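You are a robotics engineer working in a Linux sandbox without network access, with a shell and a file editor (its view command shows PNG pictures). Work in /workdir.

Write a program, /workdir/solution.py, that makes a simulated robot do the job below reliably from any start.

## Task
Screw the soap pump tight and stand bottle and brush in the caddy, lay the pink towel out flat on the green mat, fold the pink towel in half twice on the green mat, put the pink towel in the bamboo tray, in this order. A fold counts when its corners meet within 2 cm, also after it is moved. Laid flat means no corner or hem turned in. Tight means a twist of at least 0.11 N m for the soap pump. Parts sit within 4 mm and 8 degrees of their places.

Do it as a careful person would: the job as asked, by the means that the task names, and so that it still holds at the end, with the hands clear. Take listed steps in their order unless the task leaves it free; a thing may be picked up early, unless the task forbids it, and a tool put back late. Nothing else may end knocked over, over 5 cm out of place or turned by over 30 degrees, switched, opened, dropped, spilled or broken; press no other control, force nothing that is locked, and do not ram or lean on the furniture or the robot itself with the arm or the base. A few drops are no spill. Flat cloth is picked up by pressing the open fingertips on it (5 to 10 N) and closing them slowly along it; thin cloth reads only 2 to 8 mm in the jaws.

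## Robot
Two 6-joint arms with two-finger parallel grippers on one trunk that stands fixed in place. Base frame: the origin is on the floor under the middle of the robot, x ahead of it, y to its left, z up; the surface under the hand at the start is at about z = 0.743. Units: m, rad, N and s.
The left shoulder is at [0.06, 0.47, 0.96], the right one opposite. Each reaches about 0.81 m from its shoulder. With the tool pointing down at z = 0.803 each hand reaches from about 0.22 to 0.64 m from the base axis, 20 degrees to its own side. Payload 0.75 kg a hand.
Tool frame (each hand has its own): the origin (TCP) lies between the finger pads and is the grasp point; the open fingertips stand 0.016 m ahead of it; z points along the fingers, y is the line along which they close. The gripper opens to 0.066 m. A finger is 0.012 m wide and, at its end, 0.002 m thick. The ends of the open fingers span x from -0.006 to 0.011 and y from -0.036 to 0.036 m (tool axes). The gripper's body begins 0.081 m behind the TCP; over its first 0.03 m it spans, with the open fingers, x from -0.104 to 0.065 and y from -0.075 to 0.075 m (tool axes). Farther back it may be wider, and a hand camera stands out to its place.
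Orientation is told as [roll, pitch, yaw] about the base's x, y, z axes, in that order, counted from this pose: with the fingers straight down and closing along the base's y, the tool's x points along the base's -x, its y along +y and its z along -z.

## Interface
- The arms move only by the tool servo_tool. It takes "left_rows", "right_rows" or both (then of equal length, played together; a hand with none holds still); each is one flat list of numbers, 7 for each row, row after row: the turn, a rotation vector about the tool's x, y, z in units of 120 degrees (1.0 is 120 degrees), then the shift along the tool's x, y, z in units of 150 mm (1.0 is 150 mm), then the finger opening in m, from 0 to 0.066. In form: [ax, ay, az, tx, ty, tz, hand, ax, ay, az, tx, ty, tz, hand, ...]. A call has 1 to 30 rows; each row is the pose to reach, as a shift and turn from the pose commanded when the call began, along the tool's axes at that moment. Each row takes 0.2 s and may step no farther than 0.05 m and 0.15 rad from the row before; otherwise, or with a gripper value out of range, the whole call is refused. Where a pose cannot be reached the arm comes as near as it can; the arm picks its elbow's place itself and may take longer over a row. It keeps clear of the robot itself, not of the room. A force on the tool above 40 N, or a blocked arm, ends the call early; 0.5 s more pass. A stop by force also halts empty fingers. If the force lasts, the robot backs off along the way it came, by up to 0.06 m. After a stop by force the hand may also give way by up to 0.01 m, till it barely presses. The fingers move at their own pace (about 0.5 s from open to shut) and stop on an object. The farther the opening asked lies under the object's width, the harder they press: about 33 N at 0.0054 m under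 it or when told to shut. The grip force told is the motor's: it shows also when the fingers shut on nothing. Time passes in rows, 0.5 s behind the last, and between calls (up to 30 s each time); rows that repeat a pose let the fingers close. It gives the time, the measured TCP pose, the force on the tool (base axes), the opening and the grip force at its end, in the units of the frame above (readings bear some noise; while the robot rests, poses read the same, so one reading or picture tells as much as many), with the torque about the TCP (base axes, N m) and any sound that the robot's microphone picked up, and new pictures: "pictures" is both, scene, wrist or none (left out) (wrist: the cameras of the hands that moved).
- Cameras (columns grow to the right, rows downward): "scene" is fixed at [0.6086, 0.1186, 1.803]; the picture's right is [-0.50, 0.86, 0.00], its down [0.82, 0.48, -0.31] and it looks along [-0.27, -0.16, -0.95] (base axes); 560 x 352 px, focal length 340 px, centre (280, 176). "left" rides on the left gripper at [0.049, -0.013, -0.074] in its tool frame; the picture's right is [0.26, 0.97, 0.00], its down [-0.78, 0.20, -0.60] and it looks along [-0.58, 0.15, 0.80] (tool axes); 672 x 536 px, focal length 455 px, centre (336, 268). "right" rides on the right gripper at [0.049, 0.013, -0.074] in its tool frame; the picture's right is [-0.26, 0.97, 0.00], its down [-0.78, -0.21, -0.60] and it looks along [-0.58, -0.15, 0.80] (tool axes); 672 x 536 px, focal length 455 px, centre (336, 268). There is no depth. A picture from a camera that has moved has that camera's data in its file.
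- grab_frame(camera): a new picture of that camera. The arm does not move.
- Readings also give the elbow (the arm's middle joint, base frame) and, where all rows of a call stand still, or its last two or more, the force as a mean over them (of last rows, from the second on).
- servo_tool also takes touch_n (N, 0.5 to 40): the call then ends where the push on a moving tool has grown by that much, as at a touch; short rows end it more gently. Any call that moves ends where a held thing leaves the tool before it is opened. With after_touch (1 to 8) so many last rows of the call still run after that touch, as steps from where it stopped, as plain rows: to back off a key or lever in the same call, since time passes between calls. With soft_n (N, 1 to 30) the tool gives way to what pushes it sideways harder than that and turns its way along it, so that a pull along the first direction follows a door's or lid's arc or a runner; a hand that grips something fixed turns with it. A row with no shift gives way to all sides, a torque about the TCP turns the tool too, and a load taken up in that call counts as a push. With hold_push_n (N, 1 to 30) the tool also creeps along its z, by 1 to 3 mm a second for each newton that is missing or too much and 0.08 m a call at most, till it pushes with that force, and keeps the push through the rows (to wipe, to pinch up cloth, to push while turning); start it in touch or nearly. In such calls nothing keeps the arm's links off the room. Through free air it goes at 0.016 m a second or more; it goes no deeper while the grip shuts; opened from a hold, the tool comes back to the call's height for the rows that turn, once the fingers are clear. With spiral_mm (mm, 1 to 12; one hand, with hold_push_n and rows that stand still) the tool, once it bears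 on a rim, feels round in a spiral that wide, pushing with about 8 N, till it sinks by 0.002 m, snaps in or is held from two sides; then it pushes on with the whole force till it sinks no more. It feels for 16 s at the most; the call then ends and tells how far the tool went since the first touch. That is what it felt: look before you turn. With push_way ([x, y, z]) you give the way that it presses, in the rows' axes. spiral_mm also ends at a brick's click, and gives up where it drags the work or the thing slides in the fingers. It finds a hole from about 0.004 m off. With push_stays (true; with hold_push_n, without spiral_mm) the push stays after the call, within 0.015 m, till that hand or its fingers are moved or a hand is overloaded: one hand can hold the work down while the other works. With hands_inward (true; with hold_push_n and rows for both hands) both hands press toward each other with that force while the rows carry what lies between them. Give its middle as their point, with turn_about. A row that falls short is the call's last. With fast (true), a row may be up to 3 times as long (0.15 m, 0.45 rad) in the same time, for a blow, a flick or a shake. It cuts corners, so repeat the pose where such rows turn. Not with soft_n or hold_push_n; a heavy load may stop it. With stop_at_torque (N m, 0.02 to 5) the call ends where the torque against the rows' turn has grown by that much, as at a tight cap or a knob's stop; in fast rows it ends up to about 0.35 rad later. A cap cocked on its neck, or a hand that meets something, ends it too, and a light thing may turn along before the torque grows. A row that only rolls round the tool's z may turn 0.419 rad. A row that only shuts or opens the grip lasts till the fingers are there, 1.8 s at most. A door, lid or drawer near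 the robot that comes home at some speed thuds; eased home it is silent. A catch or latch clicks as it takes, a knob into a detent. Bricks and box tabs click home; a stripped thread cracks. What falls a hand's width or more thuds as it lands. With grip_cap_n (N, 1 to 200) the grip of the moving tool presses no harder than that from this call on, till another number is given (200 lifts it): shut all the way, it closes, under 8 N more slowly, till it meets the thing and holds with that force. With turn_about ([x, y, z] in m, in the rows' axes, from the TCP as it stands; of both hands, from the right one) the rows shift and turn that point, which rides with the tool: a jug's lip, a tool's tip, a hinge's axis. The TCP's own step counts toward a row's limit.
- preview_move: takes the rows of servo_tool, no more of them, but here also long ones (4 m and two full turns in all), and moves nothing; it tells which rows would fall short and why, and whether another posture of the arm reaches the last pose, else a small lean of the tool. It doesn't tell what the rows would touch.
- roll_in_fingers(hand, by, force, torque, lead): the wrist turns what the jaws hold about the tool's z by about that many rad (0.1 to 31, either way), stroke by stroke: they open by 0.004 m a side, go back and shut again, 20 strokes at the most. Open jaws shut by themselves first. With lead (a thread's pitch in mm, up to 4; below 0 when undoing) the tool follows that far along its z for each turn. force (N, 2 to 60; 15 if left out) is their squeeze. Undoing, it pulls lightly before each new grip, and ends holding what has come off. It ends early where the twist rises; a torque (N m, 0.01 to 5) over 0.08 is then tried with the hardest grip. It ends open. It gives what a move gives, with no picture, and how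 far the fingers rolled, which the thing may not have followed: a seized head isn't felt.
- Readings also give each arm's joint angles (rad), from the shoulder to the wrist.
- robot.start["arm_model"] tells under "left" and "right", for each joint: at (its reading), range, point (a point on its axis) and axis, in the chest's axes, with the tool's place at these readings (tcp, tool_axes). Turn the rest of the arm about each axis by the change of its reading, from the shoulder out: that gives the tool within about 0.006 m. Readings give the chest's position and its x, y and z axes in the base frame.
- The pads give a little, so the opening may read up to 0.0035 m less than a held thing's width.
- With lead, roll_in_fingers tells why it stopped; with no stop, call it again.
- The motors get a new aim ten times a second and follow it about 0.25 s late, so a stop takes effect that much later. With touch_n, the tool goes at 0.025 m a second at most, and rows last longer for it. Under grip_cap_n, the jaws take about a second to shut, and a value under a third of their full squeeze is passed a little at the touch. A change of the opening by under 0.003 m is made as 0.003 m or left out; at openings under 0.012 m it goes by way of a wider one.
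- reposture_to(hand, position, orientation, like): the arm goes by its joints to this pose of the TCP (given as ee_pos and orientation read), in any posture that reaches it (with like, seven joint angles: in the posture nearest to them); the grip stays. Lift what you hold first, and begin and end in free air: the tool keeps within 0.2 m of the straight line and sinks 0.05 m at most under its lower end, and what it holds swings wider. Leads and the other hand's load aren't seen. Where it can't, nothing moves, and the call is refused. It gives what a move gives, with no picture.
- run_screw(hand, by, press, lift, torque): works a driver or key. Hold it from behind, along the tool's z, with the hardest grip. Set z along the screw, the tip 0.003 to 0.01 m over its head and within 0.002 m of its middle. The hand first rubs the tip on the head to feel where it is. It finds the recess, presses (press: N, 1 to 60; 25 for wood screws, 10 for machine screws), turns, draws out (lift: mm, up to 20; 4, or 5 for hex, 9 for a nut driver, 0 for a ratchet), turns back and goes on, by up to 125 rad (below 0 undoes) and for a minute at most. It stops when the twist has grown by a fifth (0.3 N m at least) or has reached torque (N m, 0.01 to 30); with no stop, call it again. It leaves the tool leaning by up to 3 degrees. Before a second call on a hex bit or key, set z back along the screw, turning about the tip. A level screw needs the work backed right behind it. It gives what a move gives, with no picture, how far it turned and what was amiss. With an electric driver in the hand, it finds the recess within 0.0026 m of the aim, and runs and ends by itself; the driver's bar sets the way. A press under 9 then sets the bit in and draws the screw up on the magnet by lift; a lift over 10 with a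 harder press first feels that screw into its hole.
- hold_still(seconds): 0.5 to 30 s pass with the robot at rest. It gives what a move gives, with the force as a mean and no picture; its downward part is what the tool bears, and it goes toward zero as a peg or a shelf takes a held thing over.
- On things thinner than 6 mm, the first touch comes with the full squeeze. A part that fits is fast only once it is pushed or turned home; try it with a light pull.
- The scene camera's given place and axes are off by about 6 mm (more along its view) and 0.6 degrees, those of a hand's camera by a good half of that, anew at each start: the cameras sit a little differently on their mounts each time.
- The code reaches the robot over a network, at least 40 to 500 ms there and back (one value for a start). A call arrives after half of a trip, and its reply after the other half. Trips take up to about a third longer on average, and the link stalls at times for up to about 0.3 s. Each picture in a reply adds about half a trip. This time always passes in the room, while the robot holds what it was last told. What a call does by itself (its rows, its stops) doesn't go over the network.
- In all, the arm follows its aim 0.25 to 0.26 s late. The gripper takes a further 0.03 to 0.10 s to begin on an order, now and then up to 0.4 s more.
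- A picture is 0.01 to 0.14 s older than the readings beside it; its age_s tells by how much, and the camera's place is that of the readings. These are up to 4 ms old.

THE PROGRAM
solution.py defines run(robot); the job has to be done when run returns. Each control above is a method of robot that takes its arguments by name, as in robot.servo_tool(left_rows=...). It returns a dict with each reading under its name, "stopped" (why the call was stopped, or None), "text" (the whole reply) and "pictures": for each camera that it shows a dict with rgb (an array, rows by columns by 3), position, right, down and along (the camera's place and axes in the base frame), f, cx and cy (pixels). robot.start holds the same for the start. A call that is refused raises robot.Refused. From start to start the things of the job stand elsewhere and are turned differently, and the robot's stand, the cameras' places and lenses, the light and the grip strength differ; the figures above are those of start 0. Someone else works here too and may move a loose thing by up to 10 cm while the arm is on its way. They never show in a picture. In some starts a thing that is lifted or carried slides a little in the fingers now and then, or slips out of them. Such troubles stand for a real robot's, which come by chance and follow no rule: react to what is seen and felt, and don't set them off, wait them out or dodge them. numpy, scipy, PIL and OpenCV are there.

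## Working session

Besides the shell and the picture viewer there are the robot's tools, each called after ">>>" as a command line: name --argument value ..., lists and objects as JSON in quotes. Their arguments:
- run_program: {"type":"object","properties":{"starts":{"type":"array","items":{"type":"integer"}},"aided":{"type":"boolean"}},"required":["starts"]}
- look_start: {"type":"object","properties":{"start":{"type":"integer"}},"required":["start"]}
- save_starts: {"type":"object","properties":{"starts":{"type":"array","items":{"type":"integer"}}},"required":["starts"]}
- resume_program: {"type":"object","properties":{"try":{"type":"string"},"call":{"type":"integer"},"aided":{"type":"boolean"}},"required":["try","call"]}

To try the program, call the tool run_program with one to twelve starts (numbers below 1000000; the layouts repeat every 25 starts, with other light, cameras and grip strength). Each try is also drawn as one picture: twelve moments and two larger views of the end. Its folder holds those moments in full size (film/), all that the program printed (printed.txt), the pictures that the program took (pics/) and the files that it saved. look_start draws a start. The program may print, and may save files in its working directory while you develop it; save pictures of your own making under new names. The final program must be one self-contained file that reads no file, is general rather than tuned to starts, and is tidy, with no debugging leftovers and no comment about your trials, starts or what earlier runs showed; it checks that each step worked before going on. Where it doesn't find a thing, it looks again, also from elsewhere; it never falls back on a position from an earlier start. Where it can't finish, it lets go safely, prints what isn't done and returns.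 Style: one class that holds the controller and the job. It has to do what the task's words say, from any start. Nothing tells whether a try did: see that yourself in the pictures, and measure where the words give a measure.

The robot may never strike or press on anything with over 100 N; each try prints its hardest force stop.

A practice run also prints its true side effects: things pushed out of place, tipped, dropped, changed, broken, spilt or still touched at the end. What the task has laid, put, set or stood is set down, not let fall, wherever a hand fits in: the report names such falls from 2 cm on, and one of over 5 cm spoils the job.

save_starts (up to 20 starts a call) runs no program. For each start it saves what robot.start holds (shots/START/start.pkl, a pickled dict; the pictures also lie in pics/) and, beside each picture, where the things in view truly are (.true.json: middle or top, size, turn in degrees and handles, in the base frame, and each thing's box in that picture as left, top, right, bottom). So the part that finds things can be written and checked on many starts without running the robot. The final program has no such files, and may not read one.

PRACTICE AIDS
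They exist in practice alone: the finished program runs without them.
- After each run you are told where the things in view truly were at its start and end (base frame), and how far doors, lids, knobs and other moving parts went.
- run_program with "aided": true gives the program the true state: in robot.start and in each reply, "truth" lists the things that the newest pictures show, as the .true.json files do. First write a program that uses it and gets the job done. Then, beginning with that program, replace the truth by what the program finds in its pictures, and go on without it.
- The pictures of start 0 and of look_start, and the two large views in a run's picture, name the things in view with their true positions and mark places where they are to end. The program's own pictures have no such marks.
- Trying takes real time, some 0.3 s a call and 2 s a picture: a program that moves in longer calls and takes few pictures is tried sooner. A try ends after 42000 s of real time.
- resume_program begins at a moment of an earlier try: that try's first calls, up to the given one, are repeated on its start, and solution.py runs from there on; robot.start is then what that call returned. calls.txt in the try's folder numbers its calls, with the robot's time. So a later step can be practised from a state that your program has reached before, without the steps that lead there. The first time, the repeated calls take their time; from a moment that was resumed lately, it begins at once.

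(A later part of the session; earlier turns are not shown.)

```bash
cd /workdir
cp -r dev/src /tmp/src_027; cat dev/src/p_towel.py
```

```text
    # ------------------------------------------------------------ holding cloth

    def fingertip(self, hand):
        position, axes = self.goal(hand)
        return position + axes @ FINGERTIP

    def spin(self, hand):
        """How far the hand is rolled against the plane of its arm."""
        arm = self.arm[hand]
        return -arm.goal[5] * arm.links.sense[5] - arm.goal[3] * arm.links.sense[3] * np.cos(arm.goal[4])

    def unleaned(self, hand):
        """The tool's axes as they are turned now, but with the fingers straight down."""
        axes = self.goal(hand)[1]
        return turn(turn_between(axes[:, 2], -UP)) @ axes

    def reaching(self, hand, tip, axes):
        """These tool axes, swung outward just enough for the fingertips to reach a point."""
        hinge = level(self.outward(hand, tip) - np.pi / 2)
        for lean in np.radians(np.arange(0, 120, 3)):
            leaned = turn(lean * hinge) @ axes
            if self.within_reach(hand, tip - leaned @ FINGERTIP, leaned):
                return leaned
        raise RuntimeError(f"the {hand} hand cannot reach {np.round(tip, 3)}")

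    def pinch_axes(self, hand, tip, closing, freedom=0.0, roll=0.0, margin=0.016, slant=0.0):
        """A tool that closes about along a heading; roll lowers the finger that lies toward that heading."""
        out = self.outward(hand, tip)
        options = sorted(((lean, off, flip) for lean in np.radians(np.arange(-20, 53, 4)) for flip in (0, np.pi)
                          for off in np.linspace(-freedom, freedom, 7 if freedom else 1)),
                         key=lambda option: abs(option[0] - slant) + 0.7 * abs(option[1]) + 0.1 * option[2])
        for margin, roll in ((margin, roll), (margin / 2, roll), (0.003, roll), (0.003, roll / 2), (0.0, 0.0)):
            for lean, off, flip in options:
                yaw = out + wrap(closing + off - np.pi / 2 - out, np.pi)
                axes = turn(roll * level(closing + off + np.pi / 2)) @ tool_axes(yaw + flip, lean, yaw)
                if abs(wrap(yaw + flip - out)) < 2.2 and all(
                        self.has_room(tip + 0.012 * UP + shift * level(closing) - axes @ FINGERTIP, axes, 0.0, None, margin, hand)
                        for shift in (-0.012, 0.012)):
                    return axes
        raise RuntimeError(f"the {hand} hand cannot reach {np.round(tip, 3)}")

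    def trace(self, tips, axes=None, step=0.03, **options):
        """Leads the fingertips of one or both hands through lists of points, in step with each other."""
        legs = {hand: [] for hand in tips}
        for hand, points in tips.items():
            joints = self.arm[hand].goal
            for point, frame in zip(points, axes[hand] if axes else [self.unleaned(hand)] * len(points)):
                frame = self.reaching(hand, point, frame)
                leg = np.array([joints] + self.line(hand, point - frame @ FINGERTIP, frame, step / 3, joints))
                legs[hand].append(leg)
                joints = leg[-1]
        counts = [round(max(max(1, (len(leg) - 1) * max(1 / 3, np.abs(np.diff(leg, axis=0)).max() / 0.28)) for leg in both))
                  for both in zip(*legs.values())]
        return self.follow({hand: [row for leg, count in zip(legs[hand], counts) for row in resampled(leg, count)]
                            for hand in tips}, **options)

    def carry_cloth(self, tips, axes=None, step=0.04):
        stopped = self.trace(tips, axes, step)
        if not all(self.holds_cloth(hand) for hand in tips):
            raise RuntimeError("the towel slipped from the fingers")
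        if stopped:
            raise RuntimeError("the towel could not be moved")

    def come_over(self, grips):
        """Brings open hands through free air to above their grips."""
        paths = {}
        for hand, grip in grips.items():
            top = at_height(grip.middles[0], SAFE_Z)
            frame = self.reaching(hand, top, grip.axes)
            paths[hand] = self.arc(hand, self.solve(hand, top - frame @ FINGERTIP, frame))
        self.follow(paths, dict.fromkeys(grips, OPEN))
        for hand in grips:
            if not self.arm[hand].sure:
                self.resync(hand)

    def rise(self, *hands):
        self.trace({hand: [at_height(self.fingertip(hand), max(SAFE_Z, self.fingertip(hand)[2]))] for hand in hands}, step=0.045)

    def slide_fingers(self, middles, opening, **options):
        """Moves the fingers steadily to an opening while their middle goes through points, one for each row."""
        paths, openings = {}, {}
        for hand, points in middles.items():
            arm, axes = self.arm[hand], self.reaching(hand, points[-1], self.goal(hand)[1])
            paths[hand] = [self.line(hand, point - axes @ FINGERTIP, axes)[-1] for point in [*points, points[-1], points[-1]]]
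            openings[hand] = np.r_[np.linspace(arm.opening, opening, len(points) + 1)[1:], opening, opening]
        return self.follow(paths, openings, free=False, **options)

    def press(self, tips, axes, firm):
        """Lowers the fingertips toward points until they press on something. Returns how much higher they aim then."""
        give = {hand: firm * PRESS * np.clip((norm((tip - self.arm[hand].links.shoulder)[:2]) / 0.52) ** 2, 0.65, 1.2)
                for hand, tip in tips.items()}
        rise = {hand: -give[hand] for hand in tips}
        for _ in range(4):
            stopped = self.trace({hand: [tip + rise[hand] * UP] for hand, tip in tips.items()},
                                 {hand: [frame] for hand, frame in axes.items()}, 0.008, free=False)
            if stopped:
                return {hand: self.fingertip(hand)[2] - tip[2] - give[hand] for hand, tip in tips.items()}
            errors = {hand: self.pose(hand)[0][2] - self.goal(hand)[0][2] - give[hand] for hand in tips}
            self.say("press", mm(list(errors.values())), "rise", mm(list(rise.values())), [mm(self.pose(hand)[0] - self.goal(hand)[0]).tolist() for hand in tips])
            rise = {hand: rise[hand] + errors[hand] for hand in tips}
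            if all(errors[hand] > -0.35 * give[hand] for hand in tips):
                break
        return rise

    def shut(self, hands, rows, force):
        """Closes the fingers steadily while the arms stand still."""
        tracks = {hand: np.c_[np.tile(self.arm[hand].command, (rows + 3, 1)),
                              np.r_[np.linspace(self.arm[hand].opening, 0, rows + 1), 0, 0]] for hand in hands}
        for hand in hands:
            self.arm[hand].opening = 0.0
        self.play(tracks, grip_cap_n=force)

    def pinch(self, grips, force=200):
        """Presses the open fingertips on the cloth, closes them along it, and lifts them a little."""
        axes = {hand: grip.axes for hand, grip in grips.items()}
        span = max(grip.span for grip in grips.values())
        self.trace({hand: grip.middles[0] + np.outer([0.04, 0.015], UP) for hand, grip in grips.items()},
                   {hand: [axes[hand]] * 2 for hand in grips}, openings=dict.fromkeys(grips, span))
        rise = self.press({hand: grip.middles[0] for hand, grip in grips.items()}, axes, max(grip.firm for grip in grips.values()))
        sweeps = any(len(grip.middles) > 2 for grip in grips.values())
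        stopped = self.slide_fingers({hand: grip.middles[1:] + rise[hand] * UP for hand, grip in grips.items()},
                                     0.0 if sweeps else span, grip_cap_n=200)
        if stopped or not sweeps:
            self.shut(grips, 3 if sweeps else 9, force)
        self.say("drift", [mm(placed(self.pose(h), FINGERTIP) - g.middles[-1]).tolist() for h, g in grips.items()]); self.mark("shut")
        self.trace({hand: [self.fingertip(hand) + grip.lift] for hand, grip in grips.items()},
                   {hand: [axes[hand]] for hand in grips}, 0.015, free=False)
        for hand in grips:
            if not self.arm[hand].sure:
                self.resync(hand)
        self.say("width", [float(mm(self.width(hand))) for hand in grips]); self.mark("lifted")
        return all(self.holds_cloth(hand) for hand in grips)

    def top_grip(self, hand, point, closing, freedom, layers):
        """A grip in which both fingers gather the cloth between them."""
        axes = self.pinch_axes(hand, at_height(point, MAT_Z), closing, freedom)
        point = at_height(point, MAT_Z + layers * LAYER + 0.005 * abs(axes[2, 0]))
        return SimpleNamespace(middles=np.array([point, point]), axes=axes, span=0.054, lift=0.03 * UP, firm=1.0)

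    def edge_grip(self, hand, edge, outward, span=0.058, roll=0.06, height=0.0055, freedom=0.0):
        """A grip in which one finger holds the cloth down to a height while the other sweeps its edge up against it."""
        edge = at_height(edge, MAT_Z)
        axes = self.pinch_axes(hand, edge - 0.035 * outward, heading(outward), freedom, roll)
        across = axes[:, 1] * np.sign(axes[:, 1] @ outward)
        inner = at_height(edge + 0.009 * unit(at_height(across, 0)) - span * across, MAT_Z + 0.005 * abs(axes[2, 0]))
        middles = [inner + opening / 2 * across + max(height, -opening * across[2]) * UP for opening in np.linspace(span, 0, 11)]
        return SimpleNamespace(middles=np.array(middles), axes=axes, span=span, lift=0.03 * (UP - outward), firm=1.0)

    def holds_cloth(self, hand):
        return 0.0001 < self.width(hand) < 0.03

    def lay_down(self, ends, way, drop, axes=None):
        """Lifts the held cloth, which hangs down by a drop, and lays it down behind the hands as they go one way to their ends."""
        axes = axes or {hand: self.unleaned(hand) for hand in ends}
        starts = {hand: at_height(end - (drop + 0.055) * way, MAT_Z + drop + 0.02) for hand, end in ends.items()}
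        self.carry_cloth({hand: [at_height(self.fingertip(hand), start[2] + 0.03), start + 0.035 * UP, start]
                          for hand, start in starts.items()}, {hand: [self.unleaned(hand), axes[hand], axes[hand]] for hand in ends})
        self.tw()
        self.carry_cloth({hand: [starts[hand] + 0.07 * way - 0.04 * UP, end - 0.03 * way + 0.02 * UP, end]
                          for hand, end in ends.items()}, {hand: [axes[hand]] * 3 for hand in ends}, 0.025)
        self.tw()

    def release_cloth(self, ways, opening, stroke=0.0):
        """Opens the hands so that the finger on one side moves away and the other follows by a stroke, and lifts them."""
        across = {hand: at_height(self.goal(hand)[1][:, 1], 0) for hand in ways}
        shifts = np.linspace(0, opening / 2 + stroke, 6)[1:, None]
        self.slide_fingers({hand: self.fingertip(hand) + shifts * np.sign(across[hand] @ way) * across[hand]
                            for hand, way in ways.items()}, opening)
        self.rise(*ways)

    def viewpoint(self, hand, target, distance, slant, bearing=None):
        """The tool's pose from which its camera looks at a target, as steeply as the arm allows."""
        camera = self.arm[hand].camera
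        bearing = self.outward(hand, target) if bearing is None else bearing
        for slant in np.arange(slant, 1.7, 0.05):
            ahead, axes = tool_axes(bearing, slant)[:, 2], tool_axes(bearing, slant - 0.62)
            axes = turn(turn_between(axes @ camera.axes[:, 2], ahead)) @ axes
            position = target - distance * ahead - axes @ camera.position
            if self.within_reach(hand, position, axes):
                return position, axes
        raise RuntimeError(f"the {hand} hand cannot look at {np.round(target, 3)}")

    def watch(self, hand, target, distance, slant=0.4, bearing=None):
        self.travel(hand, *self.viewpoint(hand, target, distance, slant, bearing), OPEN)
        return self.look(hand)

    def inspect(self, spots):
        """For each hand, a picture of its spot from straight above."""
        self.follow({hand: self.arc(hand, self.solve(hand, *self.viewpoint(hand, at_height(spot, MAT_Z), 0.3, 0.0, 0.0)))
                     for hand, spot in spots.items()}, dict.fromkeys(spots, OPEN))
        return {hand: self.look(hand) for hand in spots}

    def on_mat(self, x, y, z=0.0):
        return at_height(self.mat, MAT_Z) + about_z(self.mat[2]) @ [x, y, z]

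    def survey(self, layers=1):
        """The towel as the scene camera shows it with the arms out of the way."""
        self.park(*HANDS)
        sheet = sheet_of(cloth_map([self.look("scene")], MAT_Z + LAYER * (layers + 1) / 4)[0])
        self.say("sheet", mm(sheet.middle), mm(sheet.size), "area %.3f" % (sheet.area / TOWEL.prod()), np.round([corner_angle(sheet, c) for c in sheet.corners], 2), [has_open_edge(sheet, s) for s in (-1, 1)], lies_flat(sheet)); self.tw()
        return sheet

    # ------------------------------------------------------------ spreading the towel

    def grab_heap(self, sheet):
        """Takes a heap by the tip that sticks out most, a folded towel by its top layer. Returns the hand that holds it."""
        middle, folded = sheet.points.mean(0), sheet.area > 0.85 * sheet.size.prod()
        hand = "left" if middle[1] > 0.05 else "right"
        for attempt in range(4):
            cloth = cloth_map([self.watch(hand, middle, 0.42)], MAT_Z + 0.008)[0]
            if attempt == 0 and not folded:
                points = GRID[cloth]
                far = points[np.argmax(norm(points - points.mean(0)))]
                tip, inward = cloth_tip(cloth, unit(far - points.mean(0)), far)
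                place = tip + 0.028 * inward, heading(inward) + np.pi / 2, 0.6, 1
            else:
                depth = cv2.distanceTransform(cloth.astype(np.uint8), cv2.DIST_L2, 5) * CELL
                points = GRID[depth > min(0.01 + 0.015 * attempt + 0.035 * folded, 0.8 * depth.max())]
                point = points[np.argmin(norm(points - [0.4, 0.2 * SIDE[hand], 0]))]
                place = point, self.outward(hand, point) + np.pi / 2, 0.4, min(TOWEL.prod() / sheet.area, 4)
            self.say("heap", attempt, mm(place[0]))
            try:
                grip = self.top_grip(hand, *place)
            except RuntimeError:
                continue
            if self.pinch({hand: grip}):
                return hand
        raise RuntimeError("the towel could not be picked up")

    def take_lowest_corner(self, holder, taker, bite):
        """Lifts the towel clear by one hand, and the other takes its lowest corner from below. Returns how far down that hung."""
        side = SIDE[holder]
        below = np.array([0.38, 0.1 * side, 0.99])
        self.carry_cloth({holder: [at_height(below, 1.08), at_height(below, 1.45)]}, step=0.045)
        for aside in (0.0, -0.5, 0.4):
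            view = self.watch(taker, below, 0.38, 1.5, 1.65 * side)
            if pink_mask(view).sum() < 4000:
                self.carry_cloth({holder: [at_height(below, 1.3)]})
                view = self.look(taker)
            first, plumb = lowest_ray(view), (self.fingertip(holder), UP)
            tip = meeting_point([first, plumb], [1, 0.01])
< truncated lines 244-267 >
...s = self.reaching(hand, tip, self.unleaned(hand))
            ends[hand] = self.solve(hand, tip - axes @ FINGERTIP, axes)
        count = max(len(self.arc(hand, ends[hand])) for hand in HANDS)
        stopped = self.follow({hand: resampled(np.array([self.arm[hand].goal, ends[hand]]), count) for hand in HANDS})
        if stopped or not all(self.holds_cloth(hand) for hand in HANDS):
            raise RuntimeError("the towel slipped from the fingers")

    def take_diagonal(self, sheet):
        """Passes the towel from hand to hand until they hold opposite corners. Returns the span that makes it taut."""
        hand, span = self.grab_heap(sheet), 0.465
        for enough, bite in ((0.49, 0.024), (0.455, 0.024), (0.45, 0.024), (1.0, 0.06), (1.0, 0.024), (0.45, 0.024), (0.43, 0.024)):
            other = HANDS[hand == "left"]
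            length = self.take_lowest_corner(hand, other, bite)
            if length > 0.37:
                self.side_by_side(hand)
            else:
                self.carry_cloth({hand: [self.fingertip(other) + length * np.array([0, 0.65 * SIDE[hand], 0.5])]})
            if length > enough:
                return span
            self.set_fingers(hand, OPEN)
            hand, span = other, 0.487
        raise RuntimeError("the towel's corners were not found")

    def lay_out(self, side, span, height, drop, axes=None):
        """Lays the towel on the mat by the corners of a long edge, which ends on the near (-1) or far (1) side."""
        ahead = np.clip(0.4 - self.mat[0], -0.02, 0.02) + side * (drop - TOWEL[0] / 2)
        self.lay_down({hand: self.on_mat(ahead, SIDE[hand] * span / 2 - 0.019, height) for hand in HANDS},
                      side * level(self.mat[2]), drop, axes)
        self.release_cloth({hand: np.array([side, 0.5 * SIDE[hand], 0]) for hand in HANDS}, 0.04, 0.02)
        self.laid_by = side

    def shake_out(self, sheet):
        """Finds opposite corners, lays the towel down by them, and changes one for a corner of a long edge."""
        span, middle = self.take_diagonal(sheet), self.mat[1] - 0.03
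        self.lay_down({hand: np.array([0.51, middle + SIDE[hand] * span / 2, MAT_Z + 0.02]) for hand in HANDS}, level(0), 0.25)
        hand, tip = top_flap(self.look("scene"), middle)
        self.release_cloth({hand: level(SIDE[hand] * np.pi / 2)}, 0.05)
        for _ in range(3):
            view = self.watch(hand, at_height(tip, MAT_Z), 0.33)
            tip, inward = cloth_tip(cloth_map([view], MAT_Z + 0.005)[0], level(SIDE[hand] * np.radians(160)), tip)
            self.say("flap", hand, mm(tip), inward)
            if self.pinch({hand: self.edge_grip(hand, tip + 0.006 * inward, -inward, 0.054, freedom=0.6)}):
                return self.lay_out(-1, 0.39, 0.016, 0.278)
        raise RuntimeError("the towel's corner could not be picked up")

    def lift_edge(self, corners, side):
        """Takes a long edge by its two corners. Returns the way along it."""
        along = unit(corners["left"] - corners["right"])
        grips = {hand: self.edge_grip(hand, corners[hand] - SIDE[hand] * INSET * along, side * np.cross(along, UP))
                 for hand in HANDS}
        self.come_over(grips)
        if not self.pinch(grips):
            self.trace({hand: [grip.middles[-1] + 0.008 * UP] for hand, grip in grips.items()})
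            self.release_cloth(dict.fromkeys(HANDS, side * np.cross(along, UP)), 0.04, 0.03)
            raise RuntimeError("the towel's corners could not be picked up")
        self.tw()
        return along

    def lay_again(self, sheet, side):
        """Lifts the towel by the two free corners of a long edge, so that whatever is turned in falls open."""
        along = self.lift_edge({hand: sheet.corners[side, SIDE[hand]] for hand in HANDS}, side)
        span = min(norm(self.fingertip("left") - self.fingertip("right")) + 0.02, TOWEL[1] + 0.008 - 2 * INSET)
        swing = about_z(self.mat[2] + np.pi / 2 - heading(along))
        self.lay_out(side, span, 0.012, 0.255, {hand: swing @ self.unleaned(hand) for hand in HANDS})

    def spread_towel(self):
        """Returns the towel once it lies flat on the mat."""
        side = 1
        for _ in range(6):
            sheet = self.survey()
            if lies_flat(sheet) and np.all(np.abs(sheet.points - self.on_mat(0, 0))[:, :2] < MAT_HALF + 0.004):
                return sheet
            sides = [one for one in (side, -side) if has_open_edge(sheet, one)]
            if sides:
                self.lay_again(sheet, sides[0])
            else:
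                self.shake_out(sheet)
            side = -sides[0] if sides else 1
        raise RuntimeError("the towel does not come to lie flat")

    def drop_towel(self):
        """After a step has failed: lowers what the hands still hold onto the mat, and lets go."""
        holding = [hand for hand in HANDS if self.arm[hand].opening == 0]
        for hand in HANDS:
            if hand not in holding:
                self.set_fingers(hand, OPEN)
                self.rise(hand)
                self.park(hand)
        if holding:
            self.rise(*holding)
            apart = (len(holding) - 1) * 0.13
            self.trace({hand: [self.on_mat(0, SIDE[hand] * (apart or 0.08), height) for height in (0.3, 0.05)] for hand in holding})
            self.release_cloth({hand: SIDE[hand] * level(np.pi / 2) for hand in holding}, OPEN)

    # ------------------------------------------------------------ folding the towel

    def check_fold(self, bases, ways, layers, limit):
        """Looks down on the corners of a fold, whose lowest layer is expected at these places, and makes sure that they meet.

        Returns for each the corner of all layers together."""
        corners = {}
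        for hand, view in self.inspect(bases).items():
            base = at_height(bases[hand], MAT_Z + 0.75 * layers * LAYER)
            top, corners[hand] = stack_corner(view, base - 0.005 * ways[hand].sum(0), ways[hand])
            seen, known = ways[hand] @ (corners[hand] - top), ways[hand] @ (base - top)
            gap = norm(np.where(seen > layers * LAYER / 2, seen, np.minimum(known, seen)))
            self.say("gap", hand, view.n, [mm(v).tolist() for v in (top, corners[hand], base, seen, known, gap)]); self.mark("check")
            if gap > limit:
                raise RuntimeError(f"the corners of the folded towel lie {1000 * gap:.0f} mm apart")
        return corners

    def fold_long(self, sheet):
        """Carries the far corners over onto the near ones. Returns the near edge's corners."""
        first = self.lift_edge({hand: sheet.corners[1, SIDE[hand]] for hand in HANDS}, 1)
        along, middle = unit(sheet.corners[-1, 1] - sheet.corners[-1, -1]), (sheet.corners[-1, 1] + sheet.corners[-1, -1]) / 2
        across, paths = np.cross(along, UP), {}
        for hand in HANDS:
            start = self.fingertip(hand)
            end = middle + (SIDE[hand] * (0.216 - INSET) - 0.004) * along + (0.053 if self.laid_by > 0 else 0.043) * across
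            paths[hand] = [at_height(start + share * (end - start), MAT_Z + height)
                           for share, height in ((0.3, 0.085), (0.55, 0.095), (0.8, 0.06), (0.95, 0.028), (1, 0.018))]
        swing = about_z(heading(along) - heading(first))
        self.carry_cloth(paths, {hand: [swing @ self.unleaned(hand)] * 5 for hand in HANDS}, 0.02)
        self.release_cloth(dict.fromkeys(HANDS, -across), 0.05)
        return self.check_fold({hand: middle + SIDE[hand] * TOWEL[1] / 2 * along + 0.005 * across for hand in HANDS},
                               {hand: np.array([-across, SIDE[hand] * along]) for hand in HANDS}, 2, 0.0205)

    def fold_across(self, corners):
        """Carries the left end of the doubled towel over onto its right end. Returns the place of its four corners."""
        along = unit(corners["left"] - corners["right"])
        across = np.cross(along, UP)
        grips = {"left": self.edge_grip("left", corners["left"] + 0.055 * across - 0.002 * along, along, 0.058, 0.17, 0.0115)}
        self.park("right")
        self.come_over(grips)
        if not self.pinch(grips):
            raise RuntimeError("the towel could not be picked up")
        axes = self.unleaned("left")
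        apex = np.array([self.fingertip("left")[0], 0.235, MAT_Z + 0.22])
        self.carry_cloth({"left": [at_height(self.fingertip("left"), MAT_Z + 0.14), apex, apex - 0.06 * along - 0.02 * UP]},
                         {"left": [axes] * 3}, 0.025)
        base = sheet_of(cloth_map([self.look("scene")], MAT_Z + LAYER)[0] & (GRID[..., 1] < 0.06))
        ways, axes = -base.axes.T[[1, 0]], about_z(heading(base.axes[:, 1]) - heading(along)) @ axes
        corner = base.corners[-1, -1] + 0.003 * ways.sum(0)
        self.say("base", mm(corner), mm(base.size)); self.mark("apex")
        end = at_height(corner - np.array([0.046, 0.058]) @ ways, MAT_Z + 0.028)
        self.carry_cloth({"left": [end - 0.03 * ways[0] + 0.025 * UP, end, end]}, {"left": [axes] * 3}, 0.02)
        self.follow({"left": [self.arm["left"].goal]})
        self.release_cloth({"left": ways[0]}, self.width("left") + 0.03, 0.027)
        self.park("left")
        return self.check_fold({"right": corner}, {"right": ways}, 4, 0.021)["right"]

    # ------------------------------------------------------------ putting the towel away

    def find_tray(self):
        """The middle of the tray's floor, and its axes with x pointing away from the robot."""
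        if not (self.notice(self.look("scene"), TRAY)
                or self.notice(self.watch("right", self.on_mat(0, -0.39), 0.45, 0.1, 0.0), TRAY)):
            raise RuntimeError("the bamboo tray was not found")
        origin, frame = self.things[TRAY.name]
        return origin + 0.006 * UP, about_z(wrap(heading(frame[:, 0]), np.pi))

    def take_stack(self, sheet, corner):
        """Sets the fingers on the mat on both sides of the four corners, slides them up to the hems, and gathers them."""
        inward = unit(sheet.axes[:, 0] + sheet.axes[:, 1])
        slant, force = self.how
        middles = at_height(corner, MAT_Z) + np.outer([0.02, 0.029], inward)
        axes = self.pinch_axes("right", middles[1], heading(inward) + np.pi / 2, margin=0.008, slant=slant)
        grip = SimpleNamespace(middles=middles + 0.005 * abs(axes[2, 0]) * UP, axes=axes, span=OPEN,
                               lift=0.025 * (UP + 0.3 * inward), firm=0.4)
        self.say("corner", mm(corner), mm(grip.middles[-1]), axes[:, 2]); self.mark("before")
        self.come_over({"right": grip})
        if not self.pinch({"right": grip}, force):
            raise RuntimeError("the folded towel could not be picked up")
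        return grip

    def stow(self, corner):
        """Lifts the folded towel by its four corners and lays it in the tray, the open end away from the robot."""
        sheet = self.survey(4)
        if sheet.area > 0.31 * TOWEL.prod():
            raise RuntimeError("the towel's layers do not lie on each other")
        floor, frame = self.find_tray()
        grip = self.take_stack(sheet, corner)
        here, swing = at_height(grip.middles[-1], MAT_Z), frame @ about_z(np.pi / 2) @ sheet.axes.T
        pull, drop = unit(here - sheet.middle), 0.135 + norm(here - sheet.middle)
        pitched = turn(0.45 * np.cross(pull, UP)) @ grip.axes
        self.carry_cloth({"right": [here - 0.04 * pull + 0.14 * UP, here - 0.06 * pull + (drop + 0.04) * UP]},
                         {"right": [pitched] * 2}, 0.025)
        self.mark("hanging")
        middle = floor + frame @ [-0.01, 0.003, 0]
        end = middle + swing @ (grip.middles[-1] - sheet.middle)
        path = [at_height(end, floor[2] + height) - back * swing @ pull
                for back, height in ((drop, drop + 0.04), (drop - 0.005, drop - 0.005), (0.1, 0.105), (0.03, 0.035))]
        self.carry_cloth({"right": path + [end + 0.006 * UP]}, {"right": [swing @ pitched] * 3 + [swing @ grip.axes] * 2}, 0.025)
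        self.mark("over")
        self.slide_fingers({"right": [end + 0.004 * UP] * 5}, 0.058)
        self.rise("right")
        self.check_stowed(middle + swing @ (corner - sheet.middle), floor, frame)

    def check_stowed(self, corner, floor, frame):
        """Makes sure that the corners still meet and that all of the towel lies within the tray's rim."""
        view, ways = self.inspect({"right": corner})["right"], np.array([frame[:, 0], -frame[:, 1]])
        top, outer = stack_corner(view, corner - 0.005 * ways.sum(0), ways)
        self.say("gap tray", view.n, [mm(v).tolist() for v in (top, outer, corner, ways @ (outer - top), norm(outer - top))]); self.mark("moved")
        self.side_looks(top)  #dev
        if norm(outer - top) > 0.018:
            raise RuntimeError("the corners of the folded towel have shifted")
        sheet = self.survey(4)
        if self.notice(self.look("scene"), TRAY, track=True):
            floor, frame = self.things[TRAY.name]
        reach = np.percentile(np.abs((sheet.points - floor) @ frame)[:, :2], 99.5, axis=0)
        self.say("reach", mm(reach))
        if sheet.area > 0.31 * TOWEL.prod() or np.any(reach > TRAY_HALF + 0.008):
            raise RuntimeError("the towel does not lie folded within the tray")

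    def put_towel_away(self):
        self.steps_done = 3
        sheet = self.spread_towel()
        self.steps_done = 4
        self.note_flat()  #dev
        corners = self.fold_long(sheet)
        corner = self.fold_across(corners)
        self.steps_done = 5
        self.stow(corner)
        self.steps_done = 6

    # ------------------------------------------------------------ the whole job

    def persist(self, recover, step, *arguments, attempts=4):
        """Does a step. Where it fails, gets the hands free and begins the step anew."""
        for attempt in range(1, attempts + 1):
            try:
                return step(*arguments)
            except Exception as failure:
                self.trouble(failure)  #dev
                print(f"Attempt {attempt} to {STEPS[self.steps_done]} failed: {failure}.")
                try:
                    recover()
                except Exception:
                    self.stand_down()
        raise RuntimeError(f"{attempts} attempts have failed")

    def stand_down(self):
        """Opens both hands, and takes them up and out of the way."""
        self.cargo = None
        for hand in HANDS:
            with suppress(Exception):
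                self.set_fingers(hand, OPEN)
                self.rise(hand)
                self.park(hand)

    def work(self):
        try:
            self.persist(self.stand_down, self.calibrate, attempts=2)
            self.fill_caddy()
            self.persist(self.drop_towel, self.put_towel_away, attempts=6)
            print("The job is done.")
        except Exception as failure:
            self.stand_down()
            print(f"Stopped: {failure}. Not done: {'; '.join(STEPS[self.steps_done:])}.")
```

```bash
cd /workdir; cat dev/src/m_things.py
```

```text
    # ------------------------------------------------------------ finding the small things

    def drawn(self, view, *shapes):
        """The part of a picture that these things cover, with a margin."""
        parts = [placed(self.things[shape.name], part) for shape in shapes if shape.name in self.things
                 for part in shape.parts + shape.bulk]
        return cv2.dilate(silhouette(view, parts).view(np.uint8), np.ones((7, 7), np.uint8)) > 0

    def notice(self, view, shape, track=False):
        """Notes where a thing rests, if a picture shows it. Tracking, its last pose is tried first."""
        last, pose, quality = self.things.get(shape.name), None, 0
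        hidden = self.drawn(view, *[CADDY] * (shape is PUMP))
        if track:
            pose, quality = fit_outline(view, shape, last, CLOSE_BY, hidden)
            pose = at_height(pose[0], last[0][2]), pose[1]
        if quality < 0.75:
            pose = find(view, shape, self.mat, hidden)
            if pose is not None and shape in (PUMP, DISPENSER) and pose[1][2, 2] > 0.9 and view.name != "scene":
                pose = pose[0], facing_nozzle(view, pose[0] + (shape is DISPENSER) * SCREWED)
        if pose is not None:
            self.things[shape.name] = pose
        self.seen(shape, pose, quality)
        return pose is not None

    def middle(self, shape):
        return placed(self.things[shape.name], shape.middle)

    def upright(self, shape):
        return self.things[shape.name][1][2, 2] > 0.9

    def locate(self, shape):
        """Looks for a thing where it was last, then with the scene camera, then all over the table."""
        def close_look(spot):
            distance = norm((spot - self.arm["left"].links.shoulder)[:2])
            return self.notice(self.watch("left", spot, 0.3, np.clip(2 * distance - 0.45, 0, 0.4)), shape, shape is FILLED)

        if shape.name in self.things and close_look(self.middle(shape)):
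            return
        self.park("left")
        if self.notice(self.look("scene"), shape) and close_look(self.middle(shape)):
            return
        for x, y in ((0.3, 0.4), (0.47, 0.4), (0.64, 0.4), (0.64, 0.22), (0.47, 0.22), (0.3, 0.22), (0.3, 0.03), (0.47, 0.03)):
            if close_look(np.array([x, y, TABLE_Z + 0.03])) and close_look(self.middle(shape)):
                return
        raise RuntimeError(f"the {shape.name} was not found")

    # ------------------------------------------------------------ taking, carrying and setting down

    def columns(self, but):
        """Upright cylinders (x, y, top, radius) that hold the small things, except one."""
        return np.array([[*placed(pose, np.array(middle)) + radius * UP, radius] for name, pose in self.things.items()
                         if SHAPES[name] is not but for middle, radius in SHAPES[name].columns]).reshape(-1, 4)

    def has_room(self, position, axes, opening, shape, margin, hand="left"):
        """Whether a hand can come to a pose from above without touching anything but a thing."""
        if not all(self.within_reach(hand, position + rise * UP, axes) for rise in (0, 0.035)):
            return False
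        points, columns = placed((position, axes), gripper_points(opening)), self.columns(shape)
        beside = norm(points[:, None, :2] - columns[:, :2]) - columns[:, 3]
        platform = np.maximum(points[:, 0] - PLATFORM_X, points[:, 2] - PLATFORM_Z)
        own_base = norm((points - self.arm[hand].links.shoulder)[:, :2]) - BASE_RADIUS
        return (np.all(np.maximum(beside, 2 * (points[:, 2:] - columns[:, 2])) > margin)
                and min(platform.min(), own_base.min()) > margin
                and points[:, 2].min() > ground_height(self.mat, position) + 0.001)

    def upright_grips(self, shape, feet, grip, opening):
        """Tool poses with one common lean that hold a round thing standing at each of several places."""
        for margin in (0.014, 0.007, 0.0):
            for lean in np.radians(sorted(range(-32, 53, 4), key=lambda lean: abs(lean - 1))):
                poses = []
                for foot in feet:
                    frames = (tool_axes(self.outward("left", foot) + spin, lean)
                              for spin in np.radians(sorted(range(-135, 136, 15), key=abs)))
                    options = ((foot + grip[0] * UP - axes @ [PAD_X, 0, grip[1]], axes) for axes in frames)
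                    poses.append(next((pose for pose in options if self.has_room(*pose, opening, shape, margin)), None))
                if all(poses):
                    return poses
        raise RuntimeError(f"there is no room to hold the {shape.name}")

    def collar_grip(self, shape, pose, height):
        """A tool pose over the pump's collar, with the nozzle between the fingers."""
        out = self.outward("left", pose[0])
        for lean in np.radians(np.arange(0, 30, 4)):
            for flip in (0, np.pi):
                axes = tool_axes(out + flip + wrap(heading(pose[1][:, 0]) - out, np.pi), lean, out)
                if self.upright(shape) and self.has_room(pose[0] + height * UP, axes, 0.055, shape, 0.002):
                    return pose[0] + height * UP, axes
        raise RuntimeError(f"there is no room to hold the {shape.name}")

    def take(self, shape, plan, opening, force, hover):
        """Grips a thing with the left hand as a plan for its pose says, following it if it is moved meanwhile."""
        for _ in range(5):
            first = self.things[shape.name]
            spot, frame = plan(first)
            self.travel("left", self.pulled_in("left", spot - hover * frame[:, 2] + 0.012 * frame[:, 0], frame), frame, opening)
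            for _ in range(2):
                if not self.notice(self.look("left"), shape, track=True):
                    self.locate(shape)
                    break
                if not alike(first, self.things[shape.name], 0.007, 0.25):
                    break
                swing = about_z(heading((self.things[shape.name][1] @ first[1].T)[:, 0]))
                position, axes = self.middle(shape) + swing @ (spot - placed(first, shape.middle)), swing @ frame
                self.move("left", position - 0.8 * hover * axes[:, 2], axes)
            else:
                return self.close_on(shape, position, axes, force)
        raise RuntimeError(f"the {shape.name} could not be approached")

    def close_on(self, shape, position, axes, force):
        """The last stretch of a grip, corrected by a look between the fingers."""
        expected = self.things[shape.name]
        stopped = self.move("left", position, axes, step=0.012)
        pose, quality = fit_outline(self.look("left"), shape, expected, CLOSE_BY, reach=0.005)
        self.seen(shape, pose, quality)
        if stopped or quality < 0.4:
            raise RuntimeError(f"the {shape.name} is not between the fingers")
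        shift = placed(pose, shape.middle) - placed(expected, shape.middle)
        self.move("left", position + np.clip(shift, [-0.01, -0.01, 0], 0.01))
        self.settle("left", 0.0012, 0.002, 4)
        origin, frame = in_frame(self.pose("left"), pose)
        width = self.set_fingers("left", 0.0, 7, grip_cap_n=force)
        self.say("grip", shape.name, mm(width), mm(origin))
        if abs(width - shape.width) > 0.005:
            raise RuntimeError(f"the {shape.name} could not be gripped")
        self.held = origin - np.array([0, origin[1] - frame[1, 2] * (origin @ frame[:, 2]), 0]), frame
        self.cargo, self.things[shape.name] = shape, pose

    def foot(self):
        return placed(self.pose("left"), self.held[0])

    def check_hold(self):
        shape = self.cargo
        self.things[shape.name] = compose(self.pose("left"), self.held)
        if self.width("left") < shape.width - 0.008:
            self.cargo = None
            raise RuntimeError(f"the {shape.name} slipped from the fingers")

    def turned_like(self, axes):
        """The left tool's axes, turned about the vertical to face the way these do."""
        first = self.goal("left")[1]
        return about_z(heading((axes @ first.T)[:, 0])) @ first

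    def carry(self, position, axes):
        """Carries the held thing to above a tool pose, by the way on which it can stay lowest."""
        shape, (start, first) = self.cargo, self.goal("left")
        columns, swing = self.columns(shape), heading((axes @ first.T)[:, 0])
        spin = self.spin("left") + swing - wrap(self.outward("left", position) - self.outward("left", start))
        swing += wrap(spin) - spin
        body = placed(compose((start, first), self.held), np.vstack(shape.parts + shape.bulk))
        under, radius = start[2] - body[:, 2].min(), norm((body - self.foot())[:, :2]).max()
        shares = np.linspace(0, 1, 2 + int(max(norm(position - start) / 0.022, abs(swing) / 0.12)))
        frames = [about_z(share * swing) @ first for share in shares]
        aside = np.cross(unit(at_height(position - start, 0)), UP)
        options = []
        for bow in np.linspace(-0.16, 0.16, 9):
            points = start + shares[:, None] * (position - start) + bow * np.sin(np.pi * shares)[:, None] * aside
            feet = points + [frame @ self.held[0] for frame in frames]
            near = norm(feet[:, None, :2] - columns[:, :2]) < columns[:, 3] + radius + 0.02
            floor = np.where(near, columns[:, 2], MAT_Z).max(1, initial=MAT_Z) + 0.015 + under
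            floor[-1] = max(floor[-1], position[2])
            points[:, 2] = (floor - 0.02 * np.maximum(np.abs(np.subtract.outer(*[np.arange(len(floor))] * 2)) - 1, 0)).max(1)
            fine = all(self.has_room(point, frame, shape.width, shape, 0.004) for point, frame in zip(points[1:-1], frames[1:-1]))
            options.append((points[:, 2].mean() + 0.05 * abs(bow) + (not fine), points))
        cost, points = min(options, key=lambda option: option[0])
        if cost > 1.5:
            points = options[4][1]
            points[:, 2] = np.maximum(points[:, 2], columns[:, 2].max() + 0.015 + under)
        path = []
        for point, frame in zip(points, frames):
            path += self.line("left", self.pulled_in("left", point, frame), frame, 0.033, path[-1] if path else None)
        stopped = self.follow({"left": path})
        self.check_hold()
        if stopped:
            raise RuntimeError(f"the way of the {shape.name} was blocked")

    def put_down(self, foot, axes=None):
        """Carries the held thing's foot to a spot of the mat and sets it down there."""
        here, first = self.goal("left")
        if axes is None:
            swing = self.outward("left", foot) - self.outward("left", here) - self.spin("left")
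            frames = [about_z(swing + extra) @ first for extra in np.radians(sorted(range(-135, 136, 15), key=abs))]
            axes = next((frame for frame in frames
                         if self.has_room(foot - frame @ self.held[0], frame, OPEN, self.cargo, 0.005)), frames[0])
        self.carry(foot - axes @ self.held[0], axes)
        self.set_down(foot - axes @ self.held[0])

    def set_down(self, position):
        """Lowers what the left hand holds until it rests, and lets go."""
        shape = self.cargo
        self.move("left", position + 0.008 * UP, step=0.01)
        self.settle("left", 0.003, 0.002, 2)
        self.check_hold()
        self.move("left", position - 0.001 * UP, step=0.003, free=False)
        self.things[shape.name] = compose((position, self.goal("left")[1]), self.held)
        self.let_go()

    def let_go(self):
        """Opens the left hand and draws it back from what stands between its fingers."""
        self.cargo = None
        self.set_fingers("left", min(OPEN, max(self.arm["left"].opening, self.width("left") + 0.022)), 4)
        here, axes = self.goal("left")
        if here[2] < SAFE_Z:
            self.move("left", self.pulled_in("left", here - 0.07 * axes[:, 2], axes), step=0.02)

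    def recover(self):
        """After a step has failed: sets down what is held, and gets both hands clear."""
        if self.cargo:
            lying = not self.upright(self.cargo)
            spot = LYING_SPOT + 0.02 * UP if lying else BOTTLE_SPOT if self.cargo in (BOTTLE, DISPENSER) else STANDING_SPOT
            self.resync("left")
            try:
                self.put_down(spot)
            except RuntimeError:
                pass
        self.let_go()
        if self.goal("right")[0][2] < SAFE_Z:
            self.release_bottle()

    # ------------------------------------------------------------ fitting one thing into another

    def sight(self, base, mouth):
        """Measures the held thing and another in one picture. Returns the offset from its foot to a spot of the other."""
        shape, view = self.cargo, self.look("left")
        self.check_hold()
        pose, quality = fit_outline(view, shape, self.things[shape.name], IN_HAND, reach=0.005)
        self.seen(shape, pose, quality, self.things[shape.name])
        if quality > 0.6:
            self.things[shape.name], self.held = pose, in_frame(self.pose("left"), pose)
        hidden = self.drawn(view, *(other for other in SHAPES.values() if other not in (base, CADDY)))
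        pose, quality = fit_outline(view, base, self.things[base.name], CLOSE_BY * [1, 1, 0.5, 1, 1, 0.3], hidden)
        self.seen(base, pose, quality, self.things[base.name])
        if quality > 0.3:
            self.things[base.name] = pose
        elif base is FILLED:
            quality = fit_outline(view, DISPENSER, self.in_hole(DISPENSER, base), CLOSE_BY / 2, self.drawn(view, shape), 0.004)[1] / 2
        return placed(self.things[base.name], mouth) - self.foot(), quality

    def press_down(self, distance):
        """Lowers the left hand in short steps straight over its spot, until it has gone so far or bears on something."""
        spot = self.goal("left")[0]
        aim = spot.copy()
        for height in np.arange(0.004, distance + 0.008, 0.004):
            aim[2] = spot[2] - height
            stopped = self.move("left", aim, step=0.0021, free=False)
            drift = self.pose("left")[0] - at_height(spot, aim[2])
            if stopped or drift[2] > 0.006:
                return
            aim -= np.clip(0.5 * drift, -0.0008, 0.0008)

    def seat(self, base, mouth, axes, depth, play, aside=0.0):
        """Brings the held thing's foot over an opening of another thing and lowers it in by a depth."""
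        def aim(offset):
            frame = self.goal("left")[1]
            frame = turn(turn_between((frame @ self.held[1])[:, 2], UP)) @ frame
            return placed(self.things[base.name], mouth) + offset - frame @ self.held[0], frame

        axes = self.turned_like(axes)
        self.carry(placed(self.things[base.name], mouth) + 0.025 * UP + aside * axes[:, 0] - axes @ self.held[0], axes)
        self.set_fingers("left", 0.0, 4)
        if self.sight(base, mouth)[1] < 0.3:
            raise RuntimeError(f"the {base.name} is not where it was")
        for nudge in ([0, 0, 0], [0, 0, 0], [1, 0, 0], [-1, 0, 0], [0, 1, 0], [0, -1, 0]):
            self.move("left", *aim(0.014 * UP), step=0.02)
            self.sight(base, mouth)
            self.move("left", *aim(0.005 * UP + play * axes @ nudge), step=0.005)
            self.settle("left", 0.0006, 0.003, 6)
            self.say("settled", mm(self.pose("left")[0] - self.goal("left")[0])); self.truth_line(self.cargo, base)
            self.press_down(depth + 0.005)
            sunk = self.sight(base, mouth)[0]
            self.say("sunk", mm(sunk)); self.truth_line(self.cargo, base)
            if sunk[2] > 0.3 * depth:
                return
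        raise RuntimeError(f"the {self.cargo.name} does not go into its place")

    # ------------------------------------------------------------ the pump, the bottle and the brush

    def fetch_bottle(self):
        """Stands the bottle on the mat, where both hands reach it."""
        def grips(pose):
            return self.upright_grips(BOTTLE, [pose[0], BOTTLE_SPOT], (0.06, 0.0), OPEN)

        self.take(BOTTLE, lambda pose: grips(pose)[0], OPEN, 25, 0.085)
        self.put_down(BOTTLE_SPOT)

    def lay_pump(self):
        """Lays the pump on the mat with its head pointing away from the left shoulder."""
        def plan(pose):
            collar, along = placed(pose, 0.011 * UP), heading(pose[1][:, 2])
            out = self.outward("left", collar)
            for margin in (0.008, 0.0):
                for off, lean in sorted(((off, lean) for off in (0, -15, 15, -30, 30, -75, 75) for lean in range(0, 45, 4)),
                                        key=lambda option: 1.5 * abs(option[0]) + option[1]):
                    axes = tool_axes(along + np.radians(off), np.radians(lean), out)
                    for rise in (0.0, 0.003, 0.006):
                        position = collar + rise * UP - axes @ [PAD_X, 0, 0.007]
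                        if self.has_room(position, axes, 0.048, PUMP, margin):
                            return position, axes
            raise RuntimeError("there is no room to hold the soap pump")

        self.take(PUMP, plan, 0.048, 15, 0.06)
        swing = about_z(self.outward("left", LYING_SPOT) - heading(self.things[PUMP.name][1][:, 2]))
        self.put_down(LYING_SPOT + 0.0195 * UP, swing @ self.goal("left")[1])

    def stand_pump(self):
        """Takes the lying pump with the hand leaning back, and swings it upright."""
        pose = self.things[PUMP.name]
        axes = tool_axes(heading(pose[1][:, 2]), np.radians(-38))
        position = placed(pose, 0.0125 * UP) - axes @ [PAD_X, 0, 0.008]
        self.travel("left", position - 0.04 * axes[:, 2], axes, 0.05)
        self.close_on(PUMP, position, axes, 10)
        frame = tool_axes(self.outward("left", STANDING_SPOT), np.radians(50))
        rim = placed(self.held, lathed((15.7, 0)))
        end = at_height(STANDING_SPOT - frame @ self.held[0], MAT_Z - (rim @ frame.T)[:, 2].min())
        path = self.line("left", position + 0.03 * UP)
        self.follow({"left": path + self.line("left", end + 0.025 * UP, frame, start=path[-1])})
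        self.set_down(end)

    def hold_bottle(self, shape):
        """The right hand grips the bottle from the side."""
        pose = self.things[shape.name]
        axes = tool_axes(self.outward("right", pose[0]) + 0.35, np.radians(85))
        grip = 0.066 * UP - axes @ [PAD_X, 0, 0.004]
        self.travel("right", pose[0] + grip - 0.08 * axes[:, 2] + 0.005 * UP, axes, OPEN)
        for back in (0.04, 0.0):
            pose, quality = fit_outline(self.look("right"), shape, pose, CLOSE_BY * [1, 1, 1.5, 3, 3, 1], reach=0.012)
            self.seen(shape, pose, quality, self.things[shape.name])
            if quality < 0.35:
                raise RuntimeError("the soap bottle is not where it was")
            self.move("right", pose[0] + grip - back * axes[:, 2], step=0.012)
        self.settle("right", tries=3)
        if abs(self.set_fingers("right", 0.0, 7, grip_cap_n=25) - BOTTLE.width) > 0.005:
            raise RuntimeError("the soap bottle could not be held")

    def release_bottle(self):
        self.set_fingers("right", OPEN)
        here, axes = self.goal("right")
        self.move("right", here - 0.08 * axes[:, 2], step=0.02)
        self.move("right", at_height(self.goal("right")[0], SAFE_Z))
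        self.park("right")

    def put_on_pump(self):
        """Brings the bottle and the pump to the mat, and seats the pump on the bottle's neck."""
        self.locate(BOTTLE)
        if norm((self.things[BOTTLE.name][0] - BOTTLE_SPOT)[:2]) > 0.02:
            self.fetch_bottle()
        for _ in range(4):
            self.locate(PUMP)
            pose = self.things[PUMP.name]
            if self.upright(PUMP):
                break
            aside = wrap(heading(pose[1][:, 2]) - self.outward("left", LYING_SPOT))
            if abs(aside) < 0.3 and norm((pose[0] - LYING_SPOT)[:2]) < 0.025:
                self.stand_pump()
            else:
                self.lay_pump()
        self.take(PUMP, lambda pose: self.collar_grip(PUMP, pose, COLLAR_GRIP), 0.055, 30, 0.065)
        self.hold_bottle(BOTTLE)
        self.seat(BOTTLE, NECK, tool_axes(self.outward("left", BOTTLE_SPOT) + 0.5), 0.0065, 0.0012)
        del self.things[PUMP.name]
        self.things[DISPENSER.name] = self.things.pop(BOTTLE.name)

    def take_dispenser(self):
        self.take(DISPENSER, lambda pose: self.collar_grip(DISPENSER, pose, SCREWED[2] + COLLAR_GRIP), 0.055, 30, 0.06)

    def regrip_collar(self, spot, back):
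        """Opens the left hand, turns it back by an angle, and takes the collar anew with the fingers upright."""
        position = at_height(spot, self.pose("left")[0][2])
        self.set_fingers("left", OPEN)
        self.move("left", position, self.unleaned("left"))
        self.roll("left", -back)
        if not self.arm["left"].sure:
            self.resync("left")
        self.move("left", position, self.unleaned("left"))
        self.settle("left", 0.0012, 0.002, 3)
        if abs(self.set_fingers("left", 0.0, 6, grip_cap_n=30) - PUMP.width) > 0.005:
            raise RuntimeError("the soap pump could not be gripped")
        self.move("left", position - 0.003 * UP, free=False)

    def tighten(self, spot):
        """Screws the seated pump tight. The hand goes back by half turns, which keep the nozzle between its fingers."""
        if norm(self.goal("left")[1][:2, 2]) > 0.05:
            self.regrip_collar(spot, 0.0)
        stops = 0
        for _ in range(16):
            turned, stopped = self.roll("left", self.roll_room("left")[1], 0.2, stop_at_torque=0.2)
            self.say("stroke %.2f" % turned, mm(self.pose("left")[0]), mm(self.width("left")), (stopped or "")[:90]); self.truth_line(PUMP, BOTTLE)
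            if self.width("left") < PUMP.width - 0.005:
                raise RuntimeError("the soap pump slipped from the fingers")
            stops = stops + 1 if stopped and turned < 0.6 else int(bool(stopped))
            if stops == 2:
                return
            if not stopped or self.roll_room("left")[1] < 1.0:
                self.regrip_collar(spot, np.pi)
        raise RuntimeError("the soap pump does not get tight")

    def screw_on_pump(self):
        if DISPENSER.name in self.things:
            self.locate(DISPENSER)
            self.take_dispenser()
            self.cargo = None
            self.hold_bottle(DISPENSER)
        else:
            self.put_on_pump()
            self.cargo = None
        self.state("on")
        self.tighten(self.foot())
        self.let_go()
        self.release_bottle()

    def in_hole(self, shape, caddy):
        return placed(self.things[caddy.name], HOLES[shape.name] - 0.026 * UP), np.eye(3)

    def stand_in_caddy(self, shape, caddy):
        def grips(pose):
            return self.upright_grips(shape, [pose[0], self.in_hole(shape, caddy)[0] + 0.002 * UP], (0.055, 0.006), 0.05)

        self.locate(caddy)
        self.locate(shape)
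        if shape is BRUSH:
            self.take(shape, lambda pose: grips(pose)[0], 0.05, 25, 0.06)
            axes = grips(self.things[shape.name])[1][1]
        else:
            self.take_dispenser()
            out = self.outward("left", self.in_hole(shape, caddy)[0])
            axes = tool_axes(out + wrap(heading(self.things[caddy.name][1][:, 1]) - out, np.pi))
        self.seat(caddy, HOLES[shape.name], axes, 0.026, 0.003, 0.03)
        self.let_go()
        place = self.in_hole(shape, caddy)
        pose, quality = fit_outline(self.look("left"), shape, place, CLOSE_BY)
        self.seen(shape, pose, quality, place)
        if quality < 0.5 or norm(pose[0] - place[0]) > 0.012:
            raise RuntimeError(f"the {shape.name} does not stand in the caddy")

    def fill_caddy(self):
        scene = self.look("scene")
        for shape in (CADDY, BOTTLE, BRUSH, PUMP):
            self.notice(scene, shape)
        self.persist(self.recover, self.screw_on_pump)
        self.steps_done = 1
        self.state("tight")
        self.persist(self.recover, self.stand_in_caddy, DISPENSER, CADDY)
        self.steps_done = 2
        del self.things[DISPENSER.name]
        self.things[FILLED.name] = self.things.pop(CADDY.name)
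        self.persist(self.recover, self.stand_in_caddy, BRUSH, FILLED)
        self.rise("left")
```

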